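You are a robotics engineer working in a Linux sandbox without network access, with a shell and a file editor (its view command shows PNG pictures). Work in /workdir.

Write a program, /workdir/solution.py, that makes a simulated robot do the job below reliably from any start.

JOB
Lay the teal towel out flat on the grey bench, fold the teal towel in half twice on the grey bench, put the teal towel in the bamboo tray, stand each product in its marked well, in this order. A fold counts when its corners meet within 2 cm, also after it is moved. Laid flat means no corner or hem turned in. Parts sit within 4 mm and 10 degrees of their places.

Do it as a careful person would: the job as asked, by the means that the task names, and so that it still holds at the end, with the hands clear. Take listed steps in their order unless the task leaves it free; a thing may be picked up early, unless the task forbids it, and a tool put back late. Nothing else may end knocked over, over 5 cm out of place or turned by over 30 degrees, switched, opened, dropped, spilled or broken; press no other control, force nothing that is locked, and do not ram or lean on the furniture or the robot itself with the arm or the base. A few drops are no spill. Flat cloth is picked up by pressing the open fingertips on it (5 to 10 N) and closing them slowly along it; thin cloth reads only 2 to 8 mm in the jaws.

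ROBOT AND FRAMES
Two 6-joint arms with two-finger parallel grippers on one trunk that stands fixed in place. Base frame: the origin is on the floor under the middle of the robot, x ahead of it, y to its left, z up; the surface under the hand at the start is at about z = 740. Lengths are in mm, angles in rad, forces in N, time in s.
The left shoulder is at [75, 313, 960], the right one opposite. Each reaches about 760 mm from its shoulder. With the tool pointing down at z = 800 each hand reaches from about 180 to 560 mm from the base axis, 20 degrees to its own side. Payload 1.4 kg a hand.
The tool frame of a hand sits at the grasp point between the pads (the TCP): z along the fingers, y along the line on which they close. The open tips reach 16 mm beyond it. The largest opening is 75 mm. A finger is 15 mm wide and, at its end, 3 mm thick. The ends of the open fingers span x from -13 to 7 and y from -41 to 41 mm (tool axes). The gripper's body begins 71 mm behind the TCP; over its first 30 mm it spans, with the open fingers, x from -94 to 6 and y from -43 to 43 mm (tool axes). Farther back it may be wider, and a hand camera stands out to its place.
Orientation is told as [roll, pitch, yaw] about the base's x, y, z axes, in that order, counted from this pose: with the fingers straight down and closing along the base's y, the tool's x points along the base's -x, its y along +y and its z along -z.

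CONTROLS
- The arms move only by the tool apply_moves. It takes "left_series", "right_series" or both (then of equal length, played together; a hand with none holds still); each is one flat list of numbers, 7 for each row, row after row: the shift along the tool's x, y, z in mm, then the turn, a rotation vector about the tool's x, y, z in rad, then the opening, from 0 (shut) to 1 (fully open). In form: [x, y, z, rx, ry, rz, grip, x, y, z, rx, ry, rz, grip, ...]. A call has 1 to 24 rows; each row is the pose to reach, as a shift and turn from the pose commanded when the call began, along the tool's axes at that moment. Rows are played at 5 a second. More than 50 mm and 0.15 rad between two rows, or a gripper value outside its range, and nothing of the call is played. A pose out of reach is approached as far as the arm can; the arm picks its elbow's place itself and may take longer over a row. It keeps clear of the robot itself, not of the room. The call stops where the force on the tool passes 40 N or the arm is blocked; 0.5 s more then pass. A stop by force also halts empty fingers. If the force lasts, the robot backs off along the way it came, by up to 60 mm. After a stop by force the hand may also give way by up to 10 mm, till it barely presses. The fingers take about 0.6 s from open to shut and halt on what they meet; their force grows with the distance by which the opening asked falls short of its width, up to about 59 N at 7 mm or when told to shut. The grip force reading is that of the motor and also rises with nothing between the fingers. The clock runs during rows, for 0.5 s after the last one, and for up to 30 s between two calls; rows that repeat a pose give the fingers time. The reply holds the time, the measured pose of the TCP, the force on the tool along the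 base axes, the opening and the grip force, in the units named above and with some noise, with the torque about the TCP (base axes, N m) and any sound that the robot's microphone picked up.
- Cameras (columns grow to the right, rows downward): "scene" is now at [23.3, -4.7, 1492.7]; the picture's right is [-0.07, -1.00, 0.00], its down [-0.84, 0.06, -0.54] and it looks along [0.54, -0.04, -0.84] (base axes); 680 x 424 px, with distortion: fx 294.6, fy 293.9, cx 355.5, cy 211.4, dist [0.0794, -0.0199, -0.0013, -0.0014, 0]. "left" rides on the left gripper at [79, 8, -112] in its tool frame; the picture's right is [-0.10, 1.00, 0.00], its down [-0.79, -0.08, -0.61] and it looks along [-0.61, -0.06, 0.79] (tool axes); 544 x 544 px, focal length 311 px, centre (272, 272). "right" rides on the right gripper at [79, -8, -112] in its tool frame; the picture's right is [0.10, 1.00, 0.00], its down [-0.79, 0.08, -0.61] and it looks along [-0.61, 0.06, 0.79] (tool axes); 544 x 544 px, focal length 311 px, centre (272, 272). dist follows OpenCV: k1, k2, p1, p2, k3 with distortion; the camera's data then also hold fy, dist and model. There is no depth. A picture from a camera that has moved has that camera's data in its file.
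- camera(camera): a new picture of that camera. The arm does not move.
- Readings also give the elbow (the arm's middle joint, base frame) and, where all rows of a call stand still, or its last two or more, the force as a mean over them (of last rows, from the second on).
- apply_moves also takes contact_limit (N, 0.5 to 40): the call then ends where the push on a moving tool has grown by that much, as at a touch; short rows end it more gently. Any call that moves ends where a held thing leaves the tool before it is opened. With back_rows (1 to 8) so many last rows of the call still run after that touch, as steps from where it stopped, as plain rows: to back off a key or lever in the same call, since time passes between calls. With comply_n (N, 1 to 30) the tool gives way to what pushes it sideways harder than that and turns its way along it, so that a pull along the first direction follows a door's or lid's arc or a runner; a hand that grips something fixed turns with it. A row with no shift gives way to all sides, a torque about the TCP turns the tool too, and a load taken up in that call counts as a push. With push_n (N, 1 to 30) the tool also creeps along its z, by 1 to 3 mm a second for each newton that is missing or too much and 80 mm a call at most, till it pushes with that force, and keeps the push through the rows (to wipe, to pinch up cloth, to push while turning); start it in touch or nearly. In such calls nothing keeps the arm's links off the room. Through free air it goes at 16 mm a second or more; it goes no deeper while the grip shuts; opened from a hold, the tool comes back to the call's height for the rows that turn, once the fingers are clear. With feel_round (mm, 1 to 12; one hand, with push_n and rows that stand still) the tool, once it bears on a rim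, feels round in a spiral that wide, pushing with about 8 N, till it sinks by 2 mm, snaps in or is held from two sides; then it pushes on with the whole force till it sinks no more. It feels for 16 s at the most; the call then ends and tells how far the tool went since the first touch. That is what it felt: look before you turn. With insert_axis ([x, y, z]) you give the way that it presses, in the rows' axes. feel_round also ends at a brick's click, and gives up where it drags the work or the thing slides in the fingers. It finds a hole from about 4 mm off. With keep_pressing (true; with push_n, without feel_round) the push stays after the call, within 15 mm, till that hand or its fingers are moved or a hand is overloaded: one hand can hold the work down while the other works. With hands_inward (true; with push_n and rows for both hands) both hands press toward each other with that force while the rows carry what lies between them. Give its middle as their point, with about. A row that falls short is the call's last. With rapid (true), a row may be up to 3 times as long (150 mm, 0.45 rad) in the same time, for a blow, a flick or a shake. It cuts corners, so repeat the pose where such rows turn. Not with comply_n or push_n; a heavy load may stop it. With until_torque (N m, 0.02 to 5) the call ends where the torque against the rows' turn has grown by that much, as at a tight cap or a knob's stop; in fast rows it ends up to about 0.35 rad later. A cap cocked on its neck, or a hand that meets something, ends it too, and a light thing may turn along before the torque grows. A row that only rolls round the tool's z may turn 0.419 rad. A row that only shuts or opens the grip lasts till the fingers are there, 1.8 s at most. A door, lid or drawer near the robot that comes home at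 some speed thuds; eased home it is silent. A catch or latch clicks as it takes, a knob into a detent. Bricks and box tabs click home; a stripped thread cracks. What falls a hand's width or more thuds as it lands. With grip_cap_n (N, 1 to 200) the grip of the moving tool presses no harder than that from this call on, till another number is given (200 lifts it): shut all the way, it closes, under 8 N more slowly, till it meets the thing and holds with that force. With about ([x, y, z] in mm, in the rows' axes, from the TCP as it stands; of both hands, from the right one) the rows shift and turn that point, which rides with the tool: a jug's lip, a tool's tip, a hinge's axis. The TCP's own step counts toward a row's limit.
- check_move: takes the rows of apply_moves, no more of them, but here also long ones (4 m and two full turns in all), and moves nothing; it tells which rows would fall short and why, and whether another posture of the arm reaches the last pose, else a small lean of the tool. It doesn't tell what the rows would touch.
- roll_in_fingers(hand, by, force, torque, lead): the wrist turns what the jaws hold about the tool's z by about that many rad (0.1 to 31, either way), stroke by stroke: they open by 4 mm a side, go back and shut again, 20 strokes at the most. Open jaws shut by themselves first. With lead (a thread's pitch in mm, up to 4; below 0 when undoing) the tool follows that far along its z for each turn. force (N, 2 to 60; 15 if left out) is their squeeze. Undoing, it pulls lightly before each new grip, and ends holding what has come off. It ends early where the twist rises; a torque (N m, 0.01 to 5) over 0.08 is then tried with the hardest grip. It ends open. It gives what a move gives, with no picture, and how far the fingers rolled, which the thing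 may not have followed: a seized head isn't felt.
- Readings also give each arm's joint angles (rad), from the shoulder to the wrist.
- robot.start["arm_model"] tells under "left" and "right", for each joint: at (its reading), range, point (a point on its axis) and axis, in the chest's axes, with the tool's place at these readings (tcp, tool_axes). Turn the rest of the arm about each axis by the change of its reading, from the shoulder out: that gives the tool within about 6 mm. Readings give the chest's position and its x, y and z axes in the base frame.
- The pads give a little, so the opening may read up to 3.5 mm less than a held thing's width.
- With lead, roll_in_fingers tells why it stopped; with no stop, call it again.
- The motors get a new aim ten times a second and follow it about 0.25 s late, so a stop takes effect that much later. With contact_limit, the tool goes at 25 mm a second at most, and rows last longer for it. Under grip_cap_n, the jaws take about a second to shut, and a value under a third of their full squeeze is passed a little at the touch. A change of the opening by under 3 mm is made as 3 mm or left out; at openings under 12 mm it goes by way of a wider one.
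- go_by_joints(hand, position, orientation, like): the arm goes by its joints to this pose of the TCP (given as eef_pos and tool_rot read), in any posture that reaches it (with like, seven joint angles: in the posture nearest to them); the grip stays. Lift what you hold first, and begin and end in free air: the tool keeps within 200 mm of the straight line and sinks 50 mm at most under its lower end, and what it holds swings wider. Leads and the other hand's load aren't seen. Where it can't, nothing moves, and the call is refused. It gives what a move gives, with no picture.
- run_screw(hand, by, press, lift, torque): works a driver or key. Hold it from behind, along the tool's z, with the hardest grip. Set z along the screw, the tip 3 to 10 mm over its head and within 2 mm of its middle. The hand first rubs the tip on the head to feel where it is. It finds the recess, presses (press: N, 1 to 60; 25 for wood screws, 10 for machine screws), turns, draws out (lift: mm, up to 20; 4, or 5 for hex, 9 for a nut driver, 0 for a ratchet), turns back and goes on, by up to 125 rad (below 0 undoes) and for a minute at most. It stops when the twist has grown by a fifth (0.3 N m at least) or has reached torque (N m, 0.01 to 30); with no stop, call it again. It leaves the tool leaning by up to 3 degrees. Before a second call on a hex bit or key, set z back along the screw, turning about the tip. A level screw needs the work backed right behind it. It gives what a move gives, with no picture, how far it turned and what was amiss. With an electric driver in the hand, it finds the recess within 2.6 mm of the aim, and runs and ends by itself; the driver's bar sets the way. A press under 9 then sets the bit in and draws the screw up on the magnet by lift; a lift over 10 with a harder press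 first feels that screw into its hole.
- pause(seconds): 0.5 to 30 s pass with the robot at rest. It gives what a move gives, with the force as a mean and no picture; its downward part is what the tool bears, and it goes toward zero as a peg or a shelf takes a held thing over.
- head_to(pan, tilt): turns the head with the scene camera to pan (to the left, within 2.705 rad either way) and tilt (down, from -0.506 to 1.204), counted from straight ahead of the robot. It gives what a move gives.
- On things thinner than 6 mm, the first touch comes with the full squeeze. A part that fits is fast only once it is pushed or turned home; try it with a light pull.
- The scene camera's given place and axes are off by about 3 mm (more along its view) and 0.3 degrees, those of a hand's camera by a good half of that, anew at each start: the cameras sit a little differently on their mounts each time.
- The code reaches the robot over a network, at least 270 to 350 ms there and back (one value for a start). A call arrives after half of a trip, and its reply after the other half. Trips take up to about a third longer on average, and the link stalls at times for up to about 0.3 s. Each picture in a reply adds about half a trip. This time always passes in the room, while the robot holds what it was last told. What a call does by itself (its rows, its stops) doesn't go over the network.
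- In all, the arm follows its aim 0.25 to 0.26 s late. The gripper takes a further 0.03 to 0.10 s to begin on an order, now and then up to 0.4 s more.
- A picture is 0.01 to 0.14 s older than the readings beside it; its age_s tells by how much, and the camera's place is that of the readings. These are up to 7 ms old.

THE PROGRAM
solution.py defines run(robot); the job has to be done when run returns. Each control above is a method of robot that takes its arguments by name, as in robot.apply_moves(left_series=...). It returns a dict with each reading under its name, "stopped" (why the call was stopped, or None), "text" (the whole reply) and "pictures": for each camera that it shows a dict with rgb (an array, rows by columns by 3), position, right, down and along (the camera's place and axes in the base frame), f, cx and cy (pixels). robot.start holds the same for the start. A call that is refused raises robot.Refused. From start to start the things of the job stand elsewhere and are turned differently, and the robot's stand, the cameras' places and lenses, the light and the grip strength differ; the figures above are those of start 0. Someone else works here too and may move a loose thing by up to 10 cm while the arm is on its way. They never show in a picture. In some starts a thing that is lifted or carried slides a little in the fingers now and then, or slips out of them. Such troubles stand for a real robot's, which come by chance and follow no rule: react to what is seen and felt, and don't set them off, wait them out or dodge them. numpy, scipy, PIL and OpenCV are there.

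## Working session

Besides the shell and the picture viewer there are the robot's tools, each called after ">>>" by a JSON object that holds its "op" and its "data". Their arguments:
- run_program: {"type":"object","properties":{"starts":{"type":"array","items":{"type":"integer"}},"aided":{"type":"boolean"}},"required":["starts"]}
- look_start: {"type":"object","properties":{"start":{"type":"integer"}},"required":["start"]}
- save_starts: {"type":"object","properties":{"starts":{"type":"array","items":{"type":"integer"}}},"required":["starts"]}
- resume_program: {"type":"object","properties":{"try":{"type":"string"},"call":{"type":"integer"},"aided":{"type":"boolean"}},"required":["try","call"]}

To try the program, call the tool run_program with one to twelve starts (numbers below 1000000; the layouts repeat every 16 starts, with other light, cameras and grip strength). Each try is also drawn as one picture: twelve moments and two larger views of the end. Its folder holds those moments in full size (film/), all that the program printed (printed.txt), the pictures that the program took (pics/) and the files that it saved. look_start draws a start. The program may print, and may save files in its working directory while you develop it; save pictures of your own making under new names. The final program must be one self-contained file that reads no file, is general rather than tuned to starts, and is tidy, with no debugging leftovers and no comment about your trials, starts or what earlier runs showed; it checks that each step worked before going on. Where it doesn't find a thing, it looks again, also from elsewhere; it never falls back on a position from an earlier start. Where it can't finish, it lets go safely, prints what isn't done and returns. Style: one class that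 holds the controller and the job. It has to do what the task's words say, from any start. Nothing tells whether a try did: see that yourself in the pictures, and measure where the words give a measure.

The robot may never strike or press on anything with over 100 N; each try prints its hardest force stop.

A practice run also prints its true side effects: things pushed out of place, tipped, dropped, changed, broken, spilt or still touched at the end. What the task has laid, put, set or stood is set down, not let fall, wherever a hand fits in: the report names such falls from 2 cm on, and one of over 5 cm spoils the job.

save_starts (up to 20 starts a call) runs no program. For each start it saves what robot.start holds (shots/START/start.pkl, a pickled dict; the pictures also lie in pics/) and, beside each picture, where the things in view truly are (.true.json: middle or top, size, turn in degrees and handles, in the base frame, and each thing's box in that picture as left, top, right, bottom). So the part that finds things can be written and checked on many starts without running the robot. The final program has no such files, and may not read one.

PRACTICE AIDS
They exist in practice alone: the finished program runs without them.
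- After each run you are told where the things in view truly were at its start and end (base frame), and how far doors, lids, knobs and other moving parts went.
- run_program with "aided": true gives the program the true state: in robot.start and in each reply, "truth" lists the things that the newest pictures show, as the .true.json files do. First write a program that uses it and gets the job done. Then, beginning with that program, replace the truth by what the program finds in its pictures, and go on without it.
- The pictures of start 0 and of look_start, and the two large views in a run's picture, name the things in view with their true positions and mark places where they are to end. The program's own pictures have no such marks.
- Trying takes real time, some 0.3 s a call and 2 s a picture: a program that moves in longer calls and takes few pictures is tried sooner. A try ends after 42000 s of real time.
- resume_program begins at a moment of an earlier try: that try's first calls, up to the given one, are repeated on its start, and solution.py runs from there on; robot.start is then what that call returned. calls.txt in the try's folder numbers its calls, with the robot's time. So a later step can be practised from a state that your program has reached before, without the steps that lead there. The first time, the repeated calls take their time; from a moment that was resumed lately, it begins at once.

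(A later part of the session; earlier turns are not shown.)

```bash
cd /workdir; cat src/e_cloth.py
```

```text
    # -------------------------------------------------------------- handling the towel

    def wooden(self, view):
        """Points on the wooden things near the robot: the tray, and the board that the goods stand on."""
        grid = ground(200, 565, -500, 450, BENCH + 8, 2)
        red, _, blue = np.moveaxis(sample(view["rgb"], project(view, grid)), -1, 0)
        return grid[cv2.morphologyEx((red > 1.5 * blue + 0.1).astype("u1"), cv2.MORPH_OPEN, np.ones((3, 3))) > 0]

    def find_lane(self, view):
        """The middle of the free strip of bench between the tray and the goods."""
        right = placed(self.things["tray"], [(x, y, 0) for x in (-120, 120) for y in (-120, 120)])[:, 1].max()
        left = min((y for _, y, _ in self.wooden(view) if y > right + 100), default=450)
        margin = min(175, (left - right) / 2)
        return np.clip(-60, right + margin, left - margin)

    def free_spot(self, point):
        """Whether the fingers can pinch at a point and keep clear of the tray's rim, the caddy and the goods."""
        tray, caddy = (abs(relative(self.things[name], point)[:2]) for name in ("tray", "caddy"))
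        return abs(tray.max() - 120) > 32 and (caddy - (100, 65)).max() > 32 and point[1] < self.lane + 165

    def pinch_pose(self, hand, point, yaw):
        """The tool's orientation for a pinch at a point, as upright as there is room for; None if there is none."""
        def room(tilt):
            poses = [by_tips(point + lift * UP, facing(yaw, tilt)) for lift in (-10, 70)]
            return min(min(self.room(hand, *pose), self.apart({hand: pose}) / 2) for pose in poses)

        best = max(range(-30, 41, 10), key=lambda tilt: min(room(tilt), 10) - abs(tilt) / 10)
        return facing(yaw, best) if room(best) > 2 else None

    def press(self, spots, opening, depth=14):
        """Set the fingertips down on the cloth, each hand at its (point, rotation), and press with some 8 N."""
        self.move({hand: [by_tips(p + 14 * UP, R)] for hand, (p, R) in spots.items()}, opening=opening)
        self.move({hand: [by_tips(p + at_height(p - self.tips(hand), -depth), R)] for hand, (p, R) in spots.items()},
                  step=8)

    def pinch(self, spots, opening, depth=14, sweeps=None):
        """Press the open fingers on the cloth and close them slowly along it. With a sweep (direction, roll) the
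        leading finger stays where it is, and the hand rolls on so that the other one keeps down on the bench."""
        self.press(spots, opening, depth)
        pressed = {hand: self.aim(hand) for hand in spots}

        def row(hand, index, gap):
            p, R = pressed[hand]
            direction, roll = sweeps[hand] if sweeps else (np.zeros(3), 0)
            closed = (opening - max(gap, 6)) / 2
            share = min(1, (opening / max(gap, 6) - 1) / (opening / 20 - 1))
            tips = p + TIP * R[:, 2] + closed * direction - 0.6 * (index % 2) * UP
            return *by_tips(tips, leaning(R, bearing(direction), share * roll)), gap

        for _ in range(4):
            if self.play({hand: [row(hand, i, gap) for i, gap in enumerate(
                    [*np.linspace(self.opening[hand], min(13, self.opening[hand]), 13)[1:], 0, 0])] for hand in spots}):
                break
            self.opening.update({hand: self.gap(hand) * (self.gap(hand) > 13) for hand in spots})
            self.move({hand: [row(hand, 0, self.gap(hand))[:2]] for hand in spots}, step=8)

    def holds(self, hand):
        return self.opening[hand] == 0 and self.gap(hand) > 0.5

    def set_opening(self, hands, opening):
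        self.play({hand: [(*self.aim(hand), opening)] for hand in hands})

    def rise(self, hands, by=50):
        """Lift the hands, also where a first call ends because the fingers turn out to be empty."""
        tops = [{hand: (self.tips(hand) + by * UP, self.aim(hand)[1]) for hand in hands}]
        return self.carry(tops, step=25, rest=0) or self.carry(tops, step=25, rest=0)

    def drape(self, stations, **options):
        """Carry the cloth through stations. Tells whether the hands got there and still hold it."""
        return self.carry(stations, **options) and all(self.holds(hand) for hand in stations[0])

    def let_go(self, hands=HANDS, opening=45):
        self.set_opening(hands, opening)
        self.rise(hands, 60)
        self.park(hands)

    def take_corner(self, hand, corner, grips):
        """Pinch a corner, seen as (point, inward bearing, merit), and lift it a little. Gives the twist of the grip
        that held, or None."""
        point, inward, merit = corner
        for inset, aside, twist, opening in grips:
            def spot():
                place = point + inset * heading(inward) - aside * SIDE[hand] * heading(inward + 90)
                return place, self.pinch_pose(hand, place, inward + twist * SIDE[hand])

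            place, R = spot()
            if R is None:
                continue
            if self.pose(hand)[0][2] < 830:
                self.move({hand: [by_tips(place + 75 * UP, R)]}, opening=OPEN)
            elif not self.travel({hand: by_tips(place + 75 * UP, R)}, opening=OPEN):
                return None
            near = [c for c in self.towel_corners(self.look(hand), point[2])
                    if np.linalg.norm(c[0] - point) < 25 and abs(wrapped(c[1] - inward)) < 30]
            if near:
                point, inward, _ = near[0]
            elif merit > 10:
                return None
            place, better = spot()
            self.pinch({hand: (place, R if better is None else better)}, opening)
            self.rise([hand], 45)
            if self.holds(hand):
                return twist
        return None

    def trail(self):
        """Draw the towel out over the lane by the right hand, so that it fans out from there. Except for the first
        time it hangs from the hand before, each time turned and let down differently. Tells if it is still held."""
        lane = self.lane * heading(90)
        way = [(lane + (300, -110, 845), facing(38)), (lane + (305, -169, 795), facing(60, 25))]
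        if self.trails:
            down = [(480, -25, 940, 25), (420, -130, 835, 10)]
            if self.trails % 3 == 0:
                down = [(400, 45, 940, 20), (305, -30, 835, 5)]
            way = [(at_height(self.tips("right"), 940), self.aim("right")[1])]
            R = facing(self.trails * 53 % 130 - 35)
            for *place, lean in [(450, 10, 1040, 40), (505, 65, 1130, 50), (500, 60, 1050, 42), *down,
                                 (300, -150, 775, 0)]:
                way.append((lane + place, leaning(R, bearing(lane + place - arm_base("right")), lean)))
        self.trails += 1
        return self.drape([{"right": spot} for spot in way], step=30)

    def next_corner(self, corners, least):
        """Of these corners the one that looks most like the other end of a hem that leads to the right hand, if it
        scores enough."""
        def score(corner):
            hem = (self.tips("right") - corner[0])[:2]
            return (corner[2] - 0.8 * abs(abs(wrapped(corner[1] - bearing(hem))) - 39)
                    - 0.4 * max(0, abs(np.linalg.norm(hem) - 235) - 15))

        return max((corner for corner in corners if score(corner) > least), key=score, default=None)

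    def pinchable(self, view):
        """The towel's corners that lie clear of other things."""
        return [corner for corner in self.towel_corners(view) if self.free_spot(corner[0] + 26 * heading(corner[1]))]

    def spread(self, first):
        """Take the towel by this corner, trail it till the next corner lies free, and hang it out by the two. Tells
        whether the towel was taken up at all."""
        flip = 180 * (abs(wrapped(first[1] - 35)) > 100)
        grips = [(17, 0, flip, 36), (24, 0, flip, 42), (33, 0, flip, 50), (40, 0, flip, 62)]
        twists = {"right": self.take_corner("right", first, grips[not self.trails:])}
        self.robot.held(first)
        for tries in range(6 * self.holds("right")):
            if not self.trail():
                break
            corners = self.pinchable(self.look("scene"))
            second = self.next_corner(corners, -6 - 3 * tries)
            self.robot.hung(second)
            if second:
                flip = 180 * (abs(wrapped(second[1] + 35)) > 100)
                grips = [(30, 12, 45, 44), (30, 12, 45, 48), (33, 0, 0, 54)] if not flip else [(26, 0, 180, 44)] * 2
                twists["left"] = self.take_corner("left", second, grips)
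                self.robot.held(second)
                if twists["left"] is not None and self.hang_out(twists):
                    return True
                self.let_go(["left"])
            elif any(merit > 22 for _, _, merit in corners) and (tries > 2 or first[2] < 10 or self.gap("right") > 6):
                break
        self.lay_down([{hand: (np.array([300, self.lane + 115 * SIDE[hand], 752]), self.aim(hand)[1])
                        for hand in HANDS if self.holds(hand)}])
        return twists["right"] is not None

    def hang_out(self, twists):
        """Lift the towel by the two corners that the hands hold, and lay it down flat. Tells whether the grips held."""
        half = np.clip(np.linalg.norm(self.tips("left") - self.tips("right")) / 2 - 3, 105, 145)

        def hem(x, z, reach):
            return {hand: (np.array([x, self.lane + half * SIDE[hand], z]),
                           leaning(leaning(facing((twists[hand] % 180 * 0.9 - 52) * SIDE[hand]), -90 * SIDE[hand], 17),
                                   0, reach)) for hand in HANDS}

        self.carry([hem(330, 880, 10), hem(450, 1025, 25), hem(530, 1045, 38)], step=30)
        if self.holds("right") and not self.holds("left"):
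            return False
        self.lay_down([hem(440, 890, 20), hem(325, 778, 5), hem(275, 757, -5), hem(250, 753, -12), hem(250, 741, -12)])
        return True

    def lay_down(self, stations):
        """Lay the hanging towel down along stations, also if one hand has lost it, and let go."""
        if stations[0] and not self.carry(stations, step=20):
            self.carry(stations[len(stations) > 1:], step=20)
        self.let_go()

    def free_hem(self, corners, far):
        """The right and the left end of a hem that lies free across the lane, on the far or the near side, or None."""
        for right, left in permutations([corner for corner in corners if corner[2] > 0], 2):
            hem = left[0] - right[0]
            offs = wrapped((np.array([right[1], left[1]]) - bearing(hem)) * (1 if far else -1) - (45, 135))
            if 265 < np.linalg.norm(hem) < 335 and abs(bearing(hem) - 90) < 40 and abs(offs).max() < 25:
                return right[0], left[0]
        return None

    def redrape(self, right, left, far):
        """Lift the towel by its far or its near corners till it hangs free, and lay it down again. The way down
        starts at a shallow slope, so that the lower hem trails and isn't tucked under."""
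        across = unit(left - right)
        along = np.cross(UP, across) * (1 if far else -1)
        holding = self.take_edge({"right": (right, along, across), "left": (left, along, -across)}, 1)
        if holding is None:
            return self.let_go()
        half = (TOWEL - sum(inset for inset, _ in holding.values())) / 2 - 6
        if far:
            way = [(450, 850, 0), (330, 1045, 0), (212, 1050, -10), (285, 1000, -5), (505, 775, 0), (525, 751, 0)]
        else:
            way = [(320, 850, 10), (470, 1045, 35), (595, 1050, 55), (520, 1000, 45), (300, 775, 10), (280, 751, 0)]
        stations = [{hand: (np.array([x, self.lane + half * SIDE[hand], z]), leaning(facing(-90 * SIDE[hand]), 0, lean))
                     for hand in HANDS} for x, z, lean in way]
        self.carry(stations[:3], step=30, rest=5)
        self.lay_down(stations[3:])

    def smooth(self, quad):
        """Draw the two near corners towards the robot and apart, with the shut fingers pressing on them."""
        spots, ends = {}, {}
        for hand, corner in (("right", quad[0]), ("left", quad[3])):
            R = leaning(leaning(facing(-60 * SIDE[hand]), -90 * SIDE[hand], 10), 0, -8)
            spots[hand] = corner + 28 * unit(quad.mean(0) - corner), R
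            ends[hand] = by_tips((232, self.lane + 141 * SIDE[hand], CLOTH - 13), R)
        if self.travel({hand: by_tips(p + 50 * UP, R) for hand, (p, R) in spots.items()}, opening=0):
            self.press(spots, 0, 12)
            self.move({hand: [pose] for hand, pose in ends.items()}, step=10)
            self.rise(HANDS, 60)

    def towel_middle(self, view):
        """The point deepest inside the towel's outline where it can be pinched."""
        outline = self.towel_outline(view)[0]
        spots = ((outline[::40] + outline[::40, None]) / 2).reshape(-1, 3)
        return max(spots, key=lambda spot: cv2.pointPolygonTest(outline[:, :2].astype("f4"), tuple(spot[:2]), True)
                   - 99 * (not self.free_spot(spot)))

    def lies_flat(self, view):
        """Whether the towel lies open in the lane, with whole sides and four sharp corners."""
        quad, sides, area = self.towel_quad(view)
        corners = self.towel_corners(view)
        sharp = all(any(np.linalg.norm(point - end) < 15 and merit > 8 for point, _, merit in corners) for end in quad)
        in_lane = (abs(quad[[0, 3], :2] - [(220, self.lane - 157), (220, self.lane + 157)]) < 35).all()
        return area > 0.955 and sides.min() > 296 and sharp and in_lane

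    def lay_flat(self):
        """Get the towel to lie flat in the lane. Gives its corners."""
        smoothed = lifts = misses = 0
        for _ in range(50):
            view = self.overlook()
            quad, sides, area = self.towel_quad(view)
            self.robot.p('FLAT', round(area, 3), sides.round(), quad[[0, 3], :2].round().tolist())
            if self.lies_flat(view):
                return quad
            if area > 0.72 and smoothed < 1 + (area > 0.85):
                smoothed += 1
                self.smooth(quad)
                continue
            smoothed = 0
            corners = self.pinchable(view)
            hems = [(*ends, far) for far in (True, False) if (ends := self.free_hem(corners, far))]
            if hems and area > 0.5 and lifts < 3:
                self.redrape(*hems[lifts % len(hems)])
                lifts += 1
            else:
                corners.sort(key=lambda corner: abs(wrapped(corner[1] - 10)) / (12 + 9 * self.trails) - corner[2])
                corners = corners[:3] + [(self.towel_middle(view), 30, 0)]
                misses = 0 if self.spread(corners[misses % len(corners)]) else misses + 1
                lifts = 0
        raise Unfinished("the towel won't lie flat")

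    def peel(self, along, across):
        """Raise the crease of a stack. The right hand leans back as it goes, so that the layers don't slide."""
        tips, R = self.tips("right"), facing(bearing(across))
        self.carry([{"right": (tips + ahead * along + lift * UP, leaning(R, bearing(along), lean))}
                    for ahead, lift, lean in ((3, 8, 25), (8, 22, -12))], step=12)

    def take_edge(self, grips, layers):
        """Pinch and raise corners that lie in so many layers; a grip is (corner, along, across), two directions into
        the cloth, and the fingers close along the first. Gives each hand's way across and its tilt, or None."""
        back, across_by, opening, roll, more_roll, least_tilt, least_gap = PINCHES[layers]
        holding = {}

        def sweep(hand, p, R):
            along = grips[hand][1]
            tips = p + TIP * R[:, 2] + opening / 2 * along
            return along, next((angle for angle in range(more_roll, 0, -2)
                                if self.room(hand, *by_tips(tips, leaning(R, bearing(along), angle))) > 1), 0)

        def spot(hand, height):
            corner, along, across = grips[hand]
            point = at_height(corner + back * along + across_by * across, BENCH + 4.5 * layers)
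            point[0] = max(point[0], NEAREST)
            for tilt in range(least_tilt, 41, 5):
                R = leaning(facing(bearing(across), tilt), bearing(along), roll)
                if self.room(hand, *by_tips(point, R)) > 3:
                    break
            return point + height * UP, R

        if not self.travel(self.station({hand: spot(hand, 60) for hand in grips}), opening=OPEN):
            return None
        for _ in range(3):
            empty = [hand for hand in grips if hand not in holding]
            for hand in empty:
                corner, along, across = grips[hand]
                grips[hand] = self.towel_end(self.look(hand), corner, -along, across, 4.5 * layers), along, across
                if grips[hand][0] is None:
                    return None
            poses = self.station({hand: spot(hand, 0) for hand in grips})
            poses = {hand: poses[hand] for hand in empty}
            self.pinch({hand: (p + TIP * R[:, 2], R) for hand, (p, R) in poses.items()}, opening,
                       14 + 4 * (layers == 4), {hand: sweep(hand, *pose) for hand, pose in poses.items()})
            taken = {hand: ((self.tips(hand) - grips[hand][0]) @ grips[hand][2],
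                            np.degrees(np.arcsin(poses[hand][1][:, 2] @ grips[hand][2]))) for hand in empty}
            if layers == 4:
                self.peel(*grips["right"][1:])
            else:
                self.rise(empty, 28)
            holding.update({hand: taken[hand] for hand in empty if self.holds(hand) and self.gap(hand) > least_gap})
            if len(holding) == len(grips):
                return holding
            empty = [hand for hand in empty if hand not in holding]
            for hand in filter(self.holds, empty):  # too few layers: lay them back
                self.move({hand: [(poses[hand][0] + 4 * UP, poses[hand][1])]}, step=10)
                self.set_opening([hand], opening)
                self.rise([hand], 28)
            self.shift(empty, 30 * UP, opening=OPEN)
            back, opening, roll = back + 2, min(OPEN, opening + 6), roll + 3
        return None

    def fold(self, quad, layers):
        """Fold the far edge onto the near one."""
        along = unit(quad[0] + quad[3] - quad[1] - quad[2])
        across = {hand: SIDE[hand] * np.cross(UP, along) for hand in HANDS}
        holding = self.take_edge({"right": (quad[1], along, across["right"]),
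                                  "left": (quad[2], along, across["left"])}, layers)
        if holding is None:
            return self.let_go()
        x, y, _ = quad[[0, 3]].mean(0)  # the rising hands draw the towel off the robot and to the middle of the lane
        drawn = np.array([max(0, 280 - x), np.clip(self.lane + 5 - y, -15, 15) * (layers == 1), 0])
        ends = {"right": quad[0] + drawn, "left": quad[3] + drawn}
        span = np.linalg.norm(self.tips("left") - self.tips("right"))

        def station(before, height, trail):
            tips = {hand: at_height(ends[hand] - (short + before) * along + (holding[hand][0] + inwards) * across[hand],
                                    BENCH + 7 * layers + height) for hand, (short, inwards, _) in FOLDS[layers].items()}
            strain = max(0, np.linalg.norm(tips["left"] - tips["right"]) - span - 4)
            return {hand: (tips[hand] + strain / 2 * across[hand],
                           leaning(facing(bearing(across[hand]), holding[hand][1]), bearing(-along), trail))
                    for hand in HANDS}

        # A strip is first lifted clear and laid back, which shares its inner layer's spare length between both ends.
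        up = [(200, 80, 0)] + [(90, 250, 0), (-20, 310, 0), (-62, 300, 0), (13, 255, 0)] * (layers == 2)
        # The way down is steep, so that the flap doesn't drag the towel along, and ends with the hem lying flat.
        for way in ([*up, (178, 152, 0), (135, 122, 0), (95, 94, 0), (60, 70, 0)], [(25, 40, 20)],
                    [(11, 22, 35), (0, 9 if layers == 1 else 4, 40)]):
            if not self.drape([station(*place) for place in way], step=12):
                self.carry([station(25, 40, 20), station(0, 12, 30)], step=12)
                break
            seen = {hand: self.towel_end(self.look(hand), ends[hand], along, across[hand], 4.5 * layers)
                    for hand in HANDS}
            moved = {hand: corner - ends[hand] for hand, corner in seen.items() if corner is not None}
            for hand in HANDS:
                ends[hand] = ends[hand] + moved.get(hand, sum(moved.values()))
                if hand in moved: self.robot.p('W', hand, ends[hand], None, (self.tips(hand) - ends[hand]).round(), np.round(holding[hand]))
        lack = {hand: FOLDS[layers][hand][2] - (self.pose(hand)[0] - self.aim(hand)[0])[2] for hand in HANDS}
        if max(lack.values()) > 2:
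            self.move({hand: [self.aim(hand, -np.clip(1.2 * lack[hand], 0, 10) * UP)] for hand in HANDS}, step=4)
        aside = {hand: self.aim(hand)[1][:, 1] * np.sign(self.aim(hand)[1][2, 1]) for hand in HANDS}
        self.play({hand: [(*self.aim(hand, (gap - 5) / 2 * aside[hand]), gap) for gap in (12, 20, 28, 36, 44, 44)]
                   for hand in HANDS})
        self.carry([station(-4, 27, 34), station(-18, 42, 26), station(-18, 90, 10)], step=10)

    def slide(self, middle, goal, angle, via=None):
        """Press the open fingers on the middle of the folded towel, turn it by an angle and slide it to a goal; it
        may do the first of the turn at another point. The hand goes a little farther, as the arm and the cloth give."""
        stops = [middle, goal] if via is None else [middle, via, via, goal]
        stops[-1] = goal + unit(goal - stops[-2]) * min(12, np.linalg.norm(goal - stops[-2]))
        angle += np.clip(angle / 2, -13, 13)
        R = facing(35 - angle / 2)
        if self.travel(self.station({"right": (middle + 45 * UP, R)}), opening=OPEN):
            self.press({"right": (middle, R)}, OPEN, 9)
            z = self.aim("right")[0][2] - TIP
            self.carry([{"right": (at_height(stop, z), turn(np.radians(share * angle) * UP) @ R)}
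                        for stop, share in zip(stops[1:], (1,) if via is None else (0, 0.55, 1))], step=12)
            self.rise(["right"], 60)

    def stroke(self, quad):
        """Hold the stack down where its creases meet and stroke its top layer out towards the loose corners."""
        out, side = unit(quad[3] - quad[2]), unit(quad[3] - quad[0])
        middle = at_height(quad.mean(0), BENCH + 20)
        pin = middle - 44 * (out + side), leaning(facing(45), bearing(out + side), 20)
        R = leaning(facing(-30), bearing(-2 * out - side), 25)
        way = [at_height(middle + ahead * out + aside * side, BENCH + z)
               for ahead, aside, z in ((0, 36, 60), (0, 36, 30), (5, 38, 13), (76, 56, 13), (100, 62, 30))]
        self.travel(self.station({"right": (pin[0] + 40 * UP, pin[1]), "left": (way[0], R)}), opening=24)
        self.press({"right": pin}, 24, 22)
        self.carry([{"left": (p, R)} for p in way[1:]], step=8)
        self.rise(HANDS, 50)

    def put_in_tray(self, quad):
        """Take the stack by the middle of its second crease, which faces the tray, and draw it over the rim."""
        along, across = unit(quad[3] - quad[0]), unit(quad[1] - quad[0])
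        holding = self.take_edge({"right": (quad[0], along, across)}, 4)
        if holding:
            tray = self.things["tray"]
            yaw = squared(tray[2])
            middle = at_height(tray, 0) + (holding["right"][0] - TOWEL / 4) * heading(yaw)
            way = [(at_height(self.tips("right"), 790), leaning(facing(bearing(across)), bearing(along), -12))]
            way += [(middle + back * heading(yaw + 90) + z * UP, leaning(facing(yaw), yaw + 90, lean))
                    for back, z, lean in ((110, 820, -12), (-35, 805, -12), (-55, 775, -12), (-51, 767, 20))]
            self.drape([{"right": spot} for spot in way], step=12)
        self.let_go(["right"], 55)
```

```bash
cd /workdir; cat src/h_job.py; cat dev/x28.py; cat dev/build.py; cat dev/final.py; cat dev/hooks.py; cat dev/dbg.py
```

```text
    # -------------------------------------------------------------- the job

    def folded(self, view, layers):
        """The towel's corners, if its outline is that of a towel that lies in so many layers; else None."""
        quad, sides, area = self.towel_quad(view, layers)
        self.robot.tw(layers, quad, sides, area)
        wanted, slack = ((152, 152, 305, 305), 32) if layers == 2 else ((153,) * 4, 42)
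        return quad if 0.88 < area * layers < 1.16 and abs(np.sort(sides) - wanted).max() < slack else None

    def corner_gap(self, quad, index, layers, floor=BENCH):
        """Look straight down on a corner of the folded towel, and tell how far apart its layers' corners lie."""
        quad = quad * (1, 1, 0) + (floor + 5 + 3 * layers) * UP
        out = bearing(quad[index] - arm_base("right"))
        poses = [self.viewpoint("right", quad[index], 180, yaw - out, -10) for yaw in (0, -45, 90, 45, -90)]
        self.travel({"right": max(poses, key=lambda pose: min(self.room("right", *pose), 6))}, opening=OPEN)
        spread = self.corner_spread(self.look("right"), quad, index)
        # A flap that overhangs hides the lowest corner, but it makes the stack longer.
        hidden = 2 * np.linalg.norm(quad[index] - quad[index - 1]) - spread - (TOWEL - 23) if layers == 4 else 0
        self.robot.gap(index, quad[0, 2], spread * (1 - 0.04 * layers), hidden)
        return max(spread * (1 - 0.04 * layers), hidden)  # the layers' thickness makes them look farther apart

    def fold_twice(self, quad, limit):
        """Fold the flat towel, turn the strip so that it points ahead, and fold it again, while all goes well."""
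        self.fold(quad, 1)
        view = self.overlook()
        strip, wooden = self.folded(view, 2), self.wooden(view)
        if strip is None or any(self.corner_gap(strip, index, 2) > limit for index in (3, 0)):
            return
        goal = np.array([354, self.lane - 55, strip[0, 2]])
        pivot = max((goal + (5, y, 0) for y in range(68, 35, -4)),  # where the strip has room to turn
                    key=lambda point: np.linalg.norm(wooden - point, axis=1).min(initial=188))
        for tries in range(5):
            ahead = strip[1] + strip[2] - strip[0] - strip[3]
            crosswise = np.linalg.norm(ahead) < 1.5 * TOWEL
            angle = -bearing(ahead) - 90 * crosswise
            if abs(angle) > 8 + 3 * tries or np.linalg.norm(strip.mean(0) - goal) > 20 + 3 * tries:
                self.slide(strip.mean(0) + UP, goal, angle, pivot if crosswise else None)
            else:
                self.fold(strip, 2)
            strip = self.folded(self.overlook(), 2)
            if strip is None:
                return

    def tidy(self):
        """Stroke the twice folded towel if its loose corners need it. Gives how far apart they lie."""
        for enough in (14, np.inf):
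            stack = self.folded(self.overlook(), 4)
            gap = np.inf if stack is None else self.corner_gap(stack, 3, 4)
            if not enough < gap < 34:
                break
            self.stroke(stack)
        return gap

    def stow(self):
        """Turn the stack's second crease to the tray, and put the stack in. Gives how far apart its corners lie
        there, infinitely far if it didn't get there."""
        loose = 135  # the bearing of the loose corners from the stack's middle
        slides = 0
        for _ in range(7):
            stack = self.folded(self.survey(["tray"]), 4)
            if stack is None:
                break
            stack = np.roll(stack, 2 - (stack @ heading(loose)).argmax(), 0)
            middle, (x, y, yaw) = at_height(stack.mean(0), BENCH + 17), self.things["tray"]
            if abs(relative(self.things["tray"], stack)[:, :2]).max() < 122:
                return self.corner_gap(stack, 2, 4, TRAY_FLOOR)
            if abs(middle[1] - self.lane) > 130:
                break
            beside = x - (self.lane - y) * np.tan(np.radians(squared(yaw)))
            goal = np.array([np.clip(beside, 330, 430), self.lane, middle[2]])
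            loose = 45 + 0.7 * squared(yaw)
            angle = wrapped(loose - 45 - bearing(stack[1] + stack[2] - stack[0] - stack[3]))
            if abs(angle) > 10 + 3 * slides or np.linalg.norm(middle - goal) > 25 + 6 * slides:
                slides += 1
                self.slide(middle, goal, angle)
            else:
                self.put_in_tray(stack)
        return np.inf

    def do_towel(self):
        """Lay the towel flat, fold it twice and put it in the tray; where that goes wrong, open it and begin anew.
        Tells whether its corners meet."""
        for limit in [NEAT] * (ATTEMPTS - 2) + [2 * NEAT] * 2:
            self.lane = self.find_lane(self.survey(["tray"]))
            self.fold_twice(self.lay_flat(), limit)
            gap = self.stow() if self.tidy() <= limit else np.inf
            if gap <= limit:
                return gap <= NEAT
            self.robot.again()
        raise Unfinished("the towel isn't folded and in the tray")

    def stop_safely(self):
        """Set down what the hands hold, and take them away."""
        if self.taken_at is not None:
            self.set_down(self.taken_at)
        self.lay_down([{hand: (at_height(self.tips(hand), CLOTH + 10), self.aim(hand)[1])
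                        for hand in HANDS if self.holds(hand)}])

    def run(self):
        left_to_do = ["fold the towel and put it in the tray", "stand the products in their wells"]
        try:
            self.calibrate()
            neat = self.do_towel()
            left_to_do[:1] = [] if neat else ["make the towel's corners meet within 2 cm"]
            self.stand_products()
            left_to_do.pop()
            self.park()
        except (Unfinished, self.robot.Refused) as trouble:
            print("Stopped:", trouble)
            with suppress(self.robot.Refused):
                self.stop_safely()
        print("Not done: " + "; ".join(left_to_do) if left_to_do else "Done.")
def tru(s,name):
    t=next(t for k,t in s.truth.items() if 'small '+name in k); c=s.truth['facial caddy']
    return np.array(t['centre'])-placed([*c['centre'][:2],c['yaw']],(*WELLS[name][:2],CADDY_TOP+SHAPES[name][1]/2)),t['tilt']
def hooks(j,s):
    def note(name,off=None,axis=None,held=None,share=None,slack=None):
        t,tilt=tru(s,name)
        if off is None: s.p('PLUNGE',t,tilt); s.__dict__['tries']=s.__dict__.get('tries',0)+1; return
        mid=off+SHAPES[name][1]/2*(axis-UP)
        s.p('NOTE',name,'foot',off,'true',t,'ERR',mid-t,'tilt',round(np.degrees(np.arccos(min(1,axis[2]))),1),tilt,'held',held[:3],round(share,2),slack[:3],np.degrees(slack[3:]),j.things['caddy'])
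    def found(name,pose,scores):
        t=next(t for k,t in s.truth.items() if 'small '+name in k)
        s.p('FOUND',name,pose[:3]-t['centre'],round(np.degrees(np.arccos(pose[5]))),t['tilt'],scores.round(2).tolist())
    def done(name,tilt,ok):
        t,a=tru(s,name); good=abs(t[2]+14)<2 and a<5
        print(name[:2],s.__dict__.pop('tries',0),*([] if ok and good else [ok,t.round(),a]),end='|'); s.mark('done '+name)
        if j.reading['clock']>ORD['t']+700: raise RuntimeError('long')
    s.__dict__.update(note=note,found=found,done=done)
def main(j,s):
    global SHOW_TOWEL
    towel_hooks(j,s,620); hooks(j,s)
    j.calibrate(); s.mark('cal')
    try: print(j.do_towel(),int(j.reading['clock']),end=' ')
    except RuntimeError: print('LONG',end=' ')
    s.mark('stowed'); SHOW_TOWEL=False; ORD['t']=j.reading['clock']
    j.stand_products(); j.park(); print('END',int(j.reading['clock']))
"build.py EXPERIMENT [RUNPREFIX MARK] -> solution.py"
import sys,glob,pickle
src=''.join(open(f).read() for f in sorted(glob.glob('/workdir/src/*.py')))
if len(sys.argv)>1:
    S=[]
    for pre,mark in zip(sys.argv[2::2],sys.argv[3::2]):
        for d in sorted(glob.glob(f'/workdir/runs/{pre}*')):
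            try: st=pickle.load(open(d+'/states.pkl','rb')).get(mark)
            except Exception: continue
            if st:
                calls={int(l.split()[0]):l for l in open(d+'/calls.txt') if l[0].isdigit()}; n=st[0]
                while 'camera' in calls.get(n,''): n-=1
                S.append((n,st[1],d.split('/')[-1])); print(d.split('/')[-1],n,end='; ')
    src+=f'\nSTATES={S!r}\n'+open('/workdir/dev/dbg.py').read()+open('/workdir/dev/hooks.py').read()+open(f'/workdir/dev/{sys.argv[1]}.py').read()
compile(src,'s','exec'); open('/workdir/solution.py','w').write(src)
"final.py [OUT] -> the program without the debugging calls"
import glob,re,sys
src=''.join(open(f).read() for f in sorted(glob.glob('/workdir/src/*.py')))
src=''.join(l for l in src.splitlines(True) if not re.search(r'self\.robot\.(p|note|found|done|tw|gap|again|held|hung)\(',l))
src=src.rstrip('\n')+'\n\n\ndef run(robot):\n    Job(robot).run()\n'
compile(src,'s','exec'); open(sys.argv[1] if len(sys.argv)>1 else '/workdir/solution.py','w').write(src)
print(len(src.splitlines()),'lines; long:',[i+1 for i,l in enumerate(src.splitlines()) if len(l)>120])
ORD={}
def fmt(x): return str(np.round(x).astype(int).tolist()).replace(' ','')
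def towel_hooks(j,s,limit):
    def corners(): return np.array(s.truth['teal towel']['own_corners'])
    def tw(layers,q,L,a): s.p('TW',layers,q.round().tolist(),L.round(),round(a,3),corners().tolist()); ORD['q']=q; s.mark('tw%d'%s.n)
    def gap(i,h,g,hid=0):
        c=corners(); s.p('PEEK',{11:'f1',17:'f2',22:'tray'}[round(h-BENCH)],'right',s.n,g)
        if h==BENCH+11:
            if i==3:
                r=np.argsort(c[:,1]); R=sorted(r[:2],key=lambda i:c[i,2]); Lf=sorted(r[2:],key=lambda i:c[i,2]); ORD['o']=[R[0],R[1],Lf[1],Lf[0]]
                A,B,C,D=c[ORD['o']]; u=unit(at_height(A+B-C-D,0)); F=np.array([u,np.cross(u,UP)]).T
                print('f1',fmt([(B-A)@F,(C-D)@F*[-1,1]]),end='')
            print(' m%.0f'%g,end='' if i==3 else '|')
        else:
            A,B,C,D=c[ORD.get('o',[0,1,2,3])]; q=ORD['q']; q=np.roll(q,3-np.linalg.norm(q-c.mean(0),axis=1).argmin(),0); yaw=bearing(q[1]+q[2]-q[0]-q[3]); F=np.array([-heading(yaw),heading(yaw+90)]).T
            x=fmt(np.array([B-A,C-A,D-A])@F); d=np.linalg.norm(c[:,None,:2]-c[:,:2],axis=-1).max()
            print('TRAY'+fmt(relative(j.things['tray']*[1,1,0]+[0,0,squared(j.things['tray'][2])],q.mean(0))[:2]) if h==BENCH+22 else '',x,'%.0f m%.0f h%.0f'%(d,g,hid),end='|')
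    def again():
        print('AGAIN',int(j.reading['clock']),end=' '); s.mark('again%d'%s.n)
    def held(c):
        h='left' if j.holds('left') or j.pose('left')[0][2]<880 else 'right'
        s.p('HOLD',h,s.n,round(c[2]),j.gap(h)); ORD['new']=h
        print('%s%d/%.0f'%(h[0].upper(),c[2],j.gap(h)),end='')
    def hung(c):
        T=corners(); d=np.linalg.norm(T-j.tips('right'),axis=1); k=d.argmin(); s.p('HANG',s.n,d.round(),c)
        if ORD.pop('new',0)=='right': print('n%d'%(d<60).sum(),end='')
        if c is None: print('.',end='')
        else:
            e=np.linalg.norm(T[:,:2]-c[0][:2],axis=1); print('+' if e.min()<18 and (e.argmin()-k)%2 else '-',end='')
    s.__dict__.update(tw=tw,gap=gap,again=again,held=held,hung=hung)
    p=s.p
    def guard(*a):
        p(*a)
        if a[0]=='FLAT':
            print(' %d'%(100*a[1]),end=' ')
            if j.reading['clock']>limit: raise RuntimeError('long')
    s.p=guard

import pickle, time, traceback
np.set_printoptions(suppress=True,linewidth=220,precision=1)
class Spy:
    def __init__(s,robot): s.r=robot; s.start=robot.start; s.Refused=robot.Refused; s.log=[]; s.n=0; s.truth={}; s.job=None; s.out=open('out.txt','w'); s.states={}; s.t0=time.time()
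    def p(s,*a): print(*a,file=s.out,flush=True)
    def __getattr__(s,name):
        def f(**k):
            import sys
            fr=sys._getframe(1); where=[]
            while fr and len(where)<7: where.append(fr.f_code.co_name); fr=fr.f_back
            where=[w for w in where if w not in('play','move','f','run','main','<module>','<dictcomp>','<listcomp>')][:3]
            r=getattr(s.r,name)(**k); s.n+=1; j=s.job
            s.log.append((name,k,r,j and pickle.dumps((j.errors,j.mounts,j.things,j.products)),where,s.n))
            for t in r.get('truth',[]): s.truth[t['name']]=t
            if name=='camera':
                t={t['name']:t for t in r.get('truth',[])}.get('teal towel')
                s.p(s.n,'cam',k['camera'],'/'.join(where),*([np.array(t['own_corners']).astype(int).tolist(),t['top_z'],t['lies_open']] if t and SHOW_TOWEL else []))
            if name=='apply_moves' and j:
                old=j.reading; j.reading=r
                x=[l for l in r['text'].split('\n') if l and not l.startswith(('left_','right_','clock','chest','head','left joints','right joints','stops so far'))]
                for h in HANDS:
                    if h+'_series' in k:
                        p,R=j.pose(h); q,Q=j.aim(h)
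                        s.p(s.n,r['clock'],'/'.join(where),h[0],'tips',j.tips(h),'err',p-q,np.degrees(rotvec(R@Q.T)),'F',r[h+'_contact_force'],'gap',r[h+'_finger_gap'])
                if x: s.p('     >>',x)
                j.reading=old
            return r
        return f
    def mark(s,tag):
        j=s.job; s.states[tag]=(s.n,pickle.dumps({k:v for k,v in j.__dict__.items() if k!='robot' and not callable(v)})); s.p('==== MARK',tag,s.n,j.reading.get('clock'),round(time.time()-s.t0))
    def save(s):
        pickle.dump((s.start,s.log),open('log.pkl','wb')); pickle.dump(s.states,open('states.pkl','wb'))
SHOW_TOWEL=True
def run(robot):
    spy=Spy(robot); global STATE; STATE=None
    if STATES and robot.start.get('clock',1)>0:
        def far(st):
            r=pickle.loads(st[1])['reading']
            if 'left_eef_pos' in robot.start: return sum(np.abs(np.array(r[k])-robot.start[k]).sum() for k in('left_eef_pos','right_eef_pos','clock'))
            return np.abs(np.array(next(iter(robot.start['pictures'].values()))['position'])-pickle.loads(st[1]).get('_eye',0)).sum()
        STATE=min(STATES,key=far); spy.p('RESUME',STATE[2],far(STATE),list(robot.start)[:8])
    if STATE:
        j=Job.__new__(Job); j.__dict__.update(pickle.loads(STATE[1])); j.robot=spy; spy.n=STATE[0]
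    else: j=Job(spy)
    spy.job=j
    try: main(j,spy)
    except Exception as e: print('EXC',repr(e)[:150]); spy.p(traceback.format_exc())
    spy.save()
```

```bash
cd /workdir; cat src/d_wares.py src/f_wares.py
```

```text
    # -------------------------------------------------------------- seeing the products
    # A product's pose is six numbers: its middle, and its axis from foot to cap.

    def likeness(self, view, name, blur):
        """A map of the view's edges (by their doubled angle) and of how much it has the colour of a product's cap."""
        if blur not in view:
            smooth = cv2.GaussianBlur(np.log(view["rgb"] + 0.1).astype("f4"), (0, 0), 0.8)
            smooth += smooth - smooth.mean(2, keepdims=True)  # steps in colour count double
            gx, gy = (cv2.Sobel(smooth, -1, i, 1 - i) / 8 for i in (1, 0))
            tensor = np.dstack([(gx * gx - gy * gy).sum(2), (2 * gx * gy).sum(2)])
            tensor /= (np.linalg.norm(tensor, axis=2, keepdims=True) + 0.02 ** 2) ** 0.8
            view[blur] = cv2.GaussianBlur(tensor * cv2.erode(view["clear"], None)[..., None], (0, 0), blur)
        off = np.linalg.norm(chroma(view["rgb"]) - chroma(SHAPES[name][3]), axis=2)
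        colour = view["clear"] * (view["rgb"].max(2) > 0.3) / (1 + (off / 0.2) ** 4)
        return np.dstack([view[blur], cv2.GaussianBlur(colour, (0, 0), blur)]).astype("f4")

    def product_scores(self, view, likeness, name, poses):
        """How well a view bears out each of these poses of a product."""
        points, directions, faces, inside = product_model(name)
        middles, axes = poses[:, :3], unit(poses[:, 3:])
        towards = unit(view["eye"] - middles)
        across = unit(np.cross(towards, axes))
        frames = np.stack([across, np.cross(axes, across), axes], 1)
        pixels, ahead, within = (project(view, middles[:, None] + own @ frames)
                                 for own in (points, points + 0.5 * directions, inside))
        dx, dy = np.moveaxis(ahead - pixels, -1, 0)
        length = np.hypot(dx, dy) + 1e-6
        edges = sample(likeness, pixels)
        strength = (edges[..., 0] * (dy * dy - dx * dx) - edges[..., 1] * 2 * dx * dy) / length ** 2
        weights = length * (faces * (towards * axes).sum(1, keepdims=True) >= 0)
        return (strength * weights).sum(1) / weights.sum(1) * (0.1 + sample(likeness, within)[..., 2].mean(1))

    def surface(self, points):
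        """The height of the caddy or the bench under these points."""
        own = relative(self.things["caddy"], points)
        return np.where((abs(own[:, :2]) < (100, 65)).all(1), CADDY_TOP, BENCH)

    def product_prior(self, name, poses):
        """How likely these poses of a product are in themselves: it is mostly upright, and never sunk in wood."""
        rise = unit(poses[:, 3:])[:, 2]
        in_well = (rise > 0.995) & (np.linalg.norm(poses[:, :3] - self.seat(name)[:3], axis=1) < 6)
        return np.where(in_well, 1.5 + (name in self.stood),
                        (underside(name, poses) > self.surface(poses[:, :3]) - 8) * (1 + 0.3 * (rise > 0.85)))

    def fit_product(self, views, name, poses, spreads):
        """From these first guesses, the product's pose that fits the views best, and its score in each view. The
        spreads are the sizes of the changes to try, round by round."""
        chance = np.random.default_rng(0)
        for spread in spreads:
            maps = [self.likeness(view, name, max(0.5, spread * (0.3 if view["camera"] == "scene" else 0.9)))
                    for view in views]
            for _ in range(3):
                scores = np.array([self.product_scores(view, likeness, name, poses)
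                                   for view, likeness in zip(views, maps)])
                order = np.argsort(-scores.sum(0) * self.product_prior(name, poses))
                best, score = poses[order[0]], scores[:, order[0]]
                cells = np.round(poses[order[:3000], :3] / (2 * spread))
                poses = poses[order[np.sort(np.unique(cells, axis=0, return_index=True)[1])[:int(6 + 10 * spread)]]]
                changes = chance.normal(0, spread, (len(poses) * 60, 6)) * np.repeat([1, 0.04], 3)
                changes[::3, 3:] = 0
                poses = np.r_[poses, np.tile(poses, (60, 1)) + changes * chance.uniform(0.2, 1, (len(changes), 1))]
        return np.r_[best[:3], unit(best[3:])], score

    def find_product(self, views, name):
        """Search the bench for a product that stands or lies; gives its pose and its score in each view."""
        radius, height = SHAPES[name][:2]
        spots = ground(240, 800, -200, 600, 0, 5).reshape(-1, 3)
        spots[:, 2] = self.surface(spots)
        guesses = np.array([np.c_[spots + middle * UP, np.tile(axis, (len(spots), 1))] for middle, axis in
                            [(6 + height / 2, UP)] + [(3 + radius, heading(angle)) for angle in range(0, 360, 20)]])
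        caps = guesses[..., :3] + (height / 2 - 4) * guesses[..., 3:]
        cues = np.array([sample(self.likeness(view, name, 4), project(view, caps)) for view in views])
        cue = (cues[..., 2] * np.linalg.norm(cues[..., :2], axis=-1) ** 0.5).sum(0)
        guesses = guesses.reshape(-1, 6)[np.argsort(-cue.ravel())[:20000]]
        known = [self.seat(name), self.products.get(name, guesses[0])]
        return self.fit_product(views, name, np.r_[known, guesses], (4, 2.5, 1.2))

    def refine_product(self, view, name, guess, freedom):
        """Fit a product's outline to a view; the rows of freedom are the likely changes of the guessed pose.
        Gives the pose and how well its sides, its foot and its cap match."""
        amounts = np.zeros(len(freedom))
        for span in (6, 4, 3, 2, 2):
            pose = guess + amounts @ freedom
            points, normals, parts = product_outline(name, pose, view["eye"])
            spots = project(view, points)
            push = np.stack([project(view, points + 0.01 * d) - spots for d in np.eye(3)], 1) / 0.01
            across = unit((normals[..., None] * push).sum(1))
            pixels, strength, visible = self.trace(view, spots, across, span)
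            colours = sample(view["rgb"], np.array([pixels - 3 * across, pixels + 3 * across]))
            inside, outside = np.linalg.norm(chroma(colours) - chroma(SHAPES[name][3]), axis=2)
            strength *= (parts != 1) | (inside < outside + 0.12)  # the foot has the cap's colour
            error, push = ((spots - pixels) * across).sum(1), (push * across[:, None]).sum(2)
            jacobian = np.c_[push, push * ((points - pose[:3]) @ pose[3:])[:, None]] @ freedom.T
            weight = (strength > 0) * (1 + (error / (0.5 * span)) ** 2) ** -2 / (0.6 * span) ** 2
            amounts -= np.linalg.solve(np.eye(len(freedom)) + jacobian.T @ (jacobian * weight[:, None]),
                                       amounts + jacobian.T @ (weight * error))
        pose = guess + amounts @ freedom
        matches = np.bincount(parts, np.tanh(4 * strength) / (1 + error ** 2), 3)
        shares = (matches + 1) / (np.bincount(parts, visible, 3) + 3)
        return np.r_[pose[:3], unit(pose[3:])], (shares + 0.05).prod() ** (1 / 3) - 0.05

    def see_product(self, view, name, guess, freedom, reach, cost):
        """The best outline fit from first guesses within reach of this one: across it, along it and in depth.
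        Each mm that a fit lies off the guess costs it so much of its score."""
        ray = unit(guess[:3] - view["eye"])
        across = unit(np.cross(guess[3:], ray))
        axes = np.c_[[across, np.cross(ray, across), ray], np.zeros((3, 3))]
        fits = [self.refine_product(view, name, guess + shift @ axes, freedom)
                for shift in product(*(range(-size, size + 1, 4) for size in reach))]
        return max(((pose, score - cost * np.linalg.norm(pose - guess)) for pose, score in fits), key=lambda f: f[1])

    def hide_products(self, view, before=None):
        """Leave out the parts of a view that the products cover: all of them, or those that stand before one."""
        rim = np.array([heading(angle) for angle in range(0, 360, 30)])
        distances = {name: np.linalg.norm((pose[:3] - view["eye"])[:2]) for name, pose in self.products.items()}
        for name, pose in self.products.items():
            radius, height = SHAPES[name][:2]
            points = np.r_[(radius + 2) * rim - height / 2 * UP, (radius + 2) * rim + (height / 2 + 2) * UP]
            points = pose[:3] + points @ swing(UP, pose[3:]).T
            ahead = ((points - view["eye"]) @ view["axes"][:, 2]).min() > 10
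            if ahead and distances[name] < distances.get(before, np.inf):
                cv2.fillConvexPoly(view["clear"], cv2.convexHull(project(view, points).astype("i4")), 0)

    def see_caddy(self, view):
        """Fit the caddy to a close view, in which the products hide a part of it. Tells whether it was found."""
        start, clear = self.things["caddy"], view["clear"].copy()
        self.hide_products(view)
        for shift in sorted(product(range(-12, 13, 6), repeat=2), key=np.linalg.norm):
            self.things["caddy"], view["slack"] = start + [*shift, 0], np.zeros(6)
            self.aim_camera(view)
            if self.fit([view], ["caddy"], (8, 8, 5, 3, 2), slack=3)[0] > 0.6:
                break
            self.things["caddy"] = start
        view["clear"] = clear
        return self.things["caddy"] is not start

    # -------------------------------------------------------------- planning for the products

    def seat(self, name):
        """The pose of a product that stands in its well."""
        return np.r_[placed(self.things["caddy"], (*WELLS[name][:2], WELL_FLOOR + SHAPES[name][1] / 2)), UP]

    def seated(self, name):
        off = self.products[name] - self.seat(name)
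        return np.hypot(*off[:2]) < 7 and off[2] < 8 and np.linalg.norm(off[3:]) < 0.15

    def grasp(self, name, pose, spin, tilt):
        """The hand's pose on a product, tilted against the product's axis and spun about it."""
        radius, height = SHAPES[name][:2]
        towards = bearing(pose[3:] if pose[5] < 0.7 else pose[:3] - arm_base("left"))
        R = swing(UP, pose[3:]) @ facing(towards + spin, tilt)
        p = pose[:3] + (max(32, height - 30) - height / 2) * pose[3:]
        lowest = p[2] + (hand_balls(2 * radius + 18)[:12, :3] @ R[2]).min()
        return p + max(0, max(BENCH, underside(name, pose)) + 4 - lowest) * UP, R

    def clearances(self, name, pose, tilts, others):
        """For each tilt and spin of the hand on a product: how clear it is of each of the other (name, pose) and,
        last, of the furniture and the arm's own limits. Beyond 15 mm the plainer grasp is the better one."""
        table = np.full((len(tilts), len(SPINS), len(others) + 1), -99.0)
        balls = hand_balls(2 * SHAPES[name][0] + 18)
        for (i, tilt), (k, spin) in product(enumerate(tilts), enumerate(SPINS)):
            p, R = self.grasp(name, pose, spin, tilt)
            if arm_joints("left", p, R)[3] < -8 or abs(R[2, 1]) > np.hypot(*pose[3:5]) * pose[5] + 0.05:
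                continue
            points = balls[:, :3] @ R.T + p
            outside = abs(relative(self.things["caddy"], points - BENCH * UP)) - (100, 65, CADDY_TOP - BENCH)
            distances = []
            for other, other_pose in others:
                along = (points - other_pose[:3]) @ other_pose[3:]
                across = np.linalg.norm(points - other_pose[:3] - along[:, None] * other_pose[3:], axis=1)
                distances.append(np.hypot((abs(along) - SHAPES[other][1] / 2).clip(0),
                                          (across - SHAPES[other][0]).clip(0)) + 99 * (other == name))
            distances.append(np.minimum(np.linalg.norm(outside.clip(0), axis=1), points[:, 2] - BENCH - 8)
                             + 15 * (np.arange(len(balls)) < 24))  # the fingers' ends have to get close
            clear = (np.array(distances) - balls[:, 3]).min(1)
            table[i, k] = np.minimum(clear, min(15, 1.5 * self.room("left", p, R))) - (1 - R[0, 0] ** 2) - abs(tilt) / 30
        return table

    def plan(self, names):
        """The next of these products to take, in the order that keeps the hand clearest to the end: that clearance,
        the product, and the grasp's spin and tilt."""
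        others = [(name, pose) for name in SHAPES for pose in (self.products[name], self.seat(name))]
        tables = {name: [self.clearances(name, pose, TILTS, others) for pose in (self.products[name], self.seat(name))]
                  for name in names}

        @cache
        def best(waiting):
            there = [*((name in names and name not in waiting) == bool(i % 2) for i, (name, _) in enumerate(others)), True]
            options = []
            for name in waiting:
                pick, place = (table[..., there].min(2) for table in tables[name])
                clear = np.minimum(pick.max(1), place.max(1))
                rest = best(waiting - {name})[0] if len(waiting) > 1 else 0
                options.append((np.exp(-clear.max() / 4) + rest, clear.max(), name,
                                SPINS[pick[clear.argmax()].argmax()], TILTS[clear.argmax()]))
            return min(options)

        return best(frozenset(names))[1:]
```

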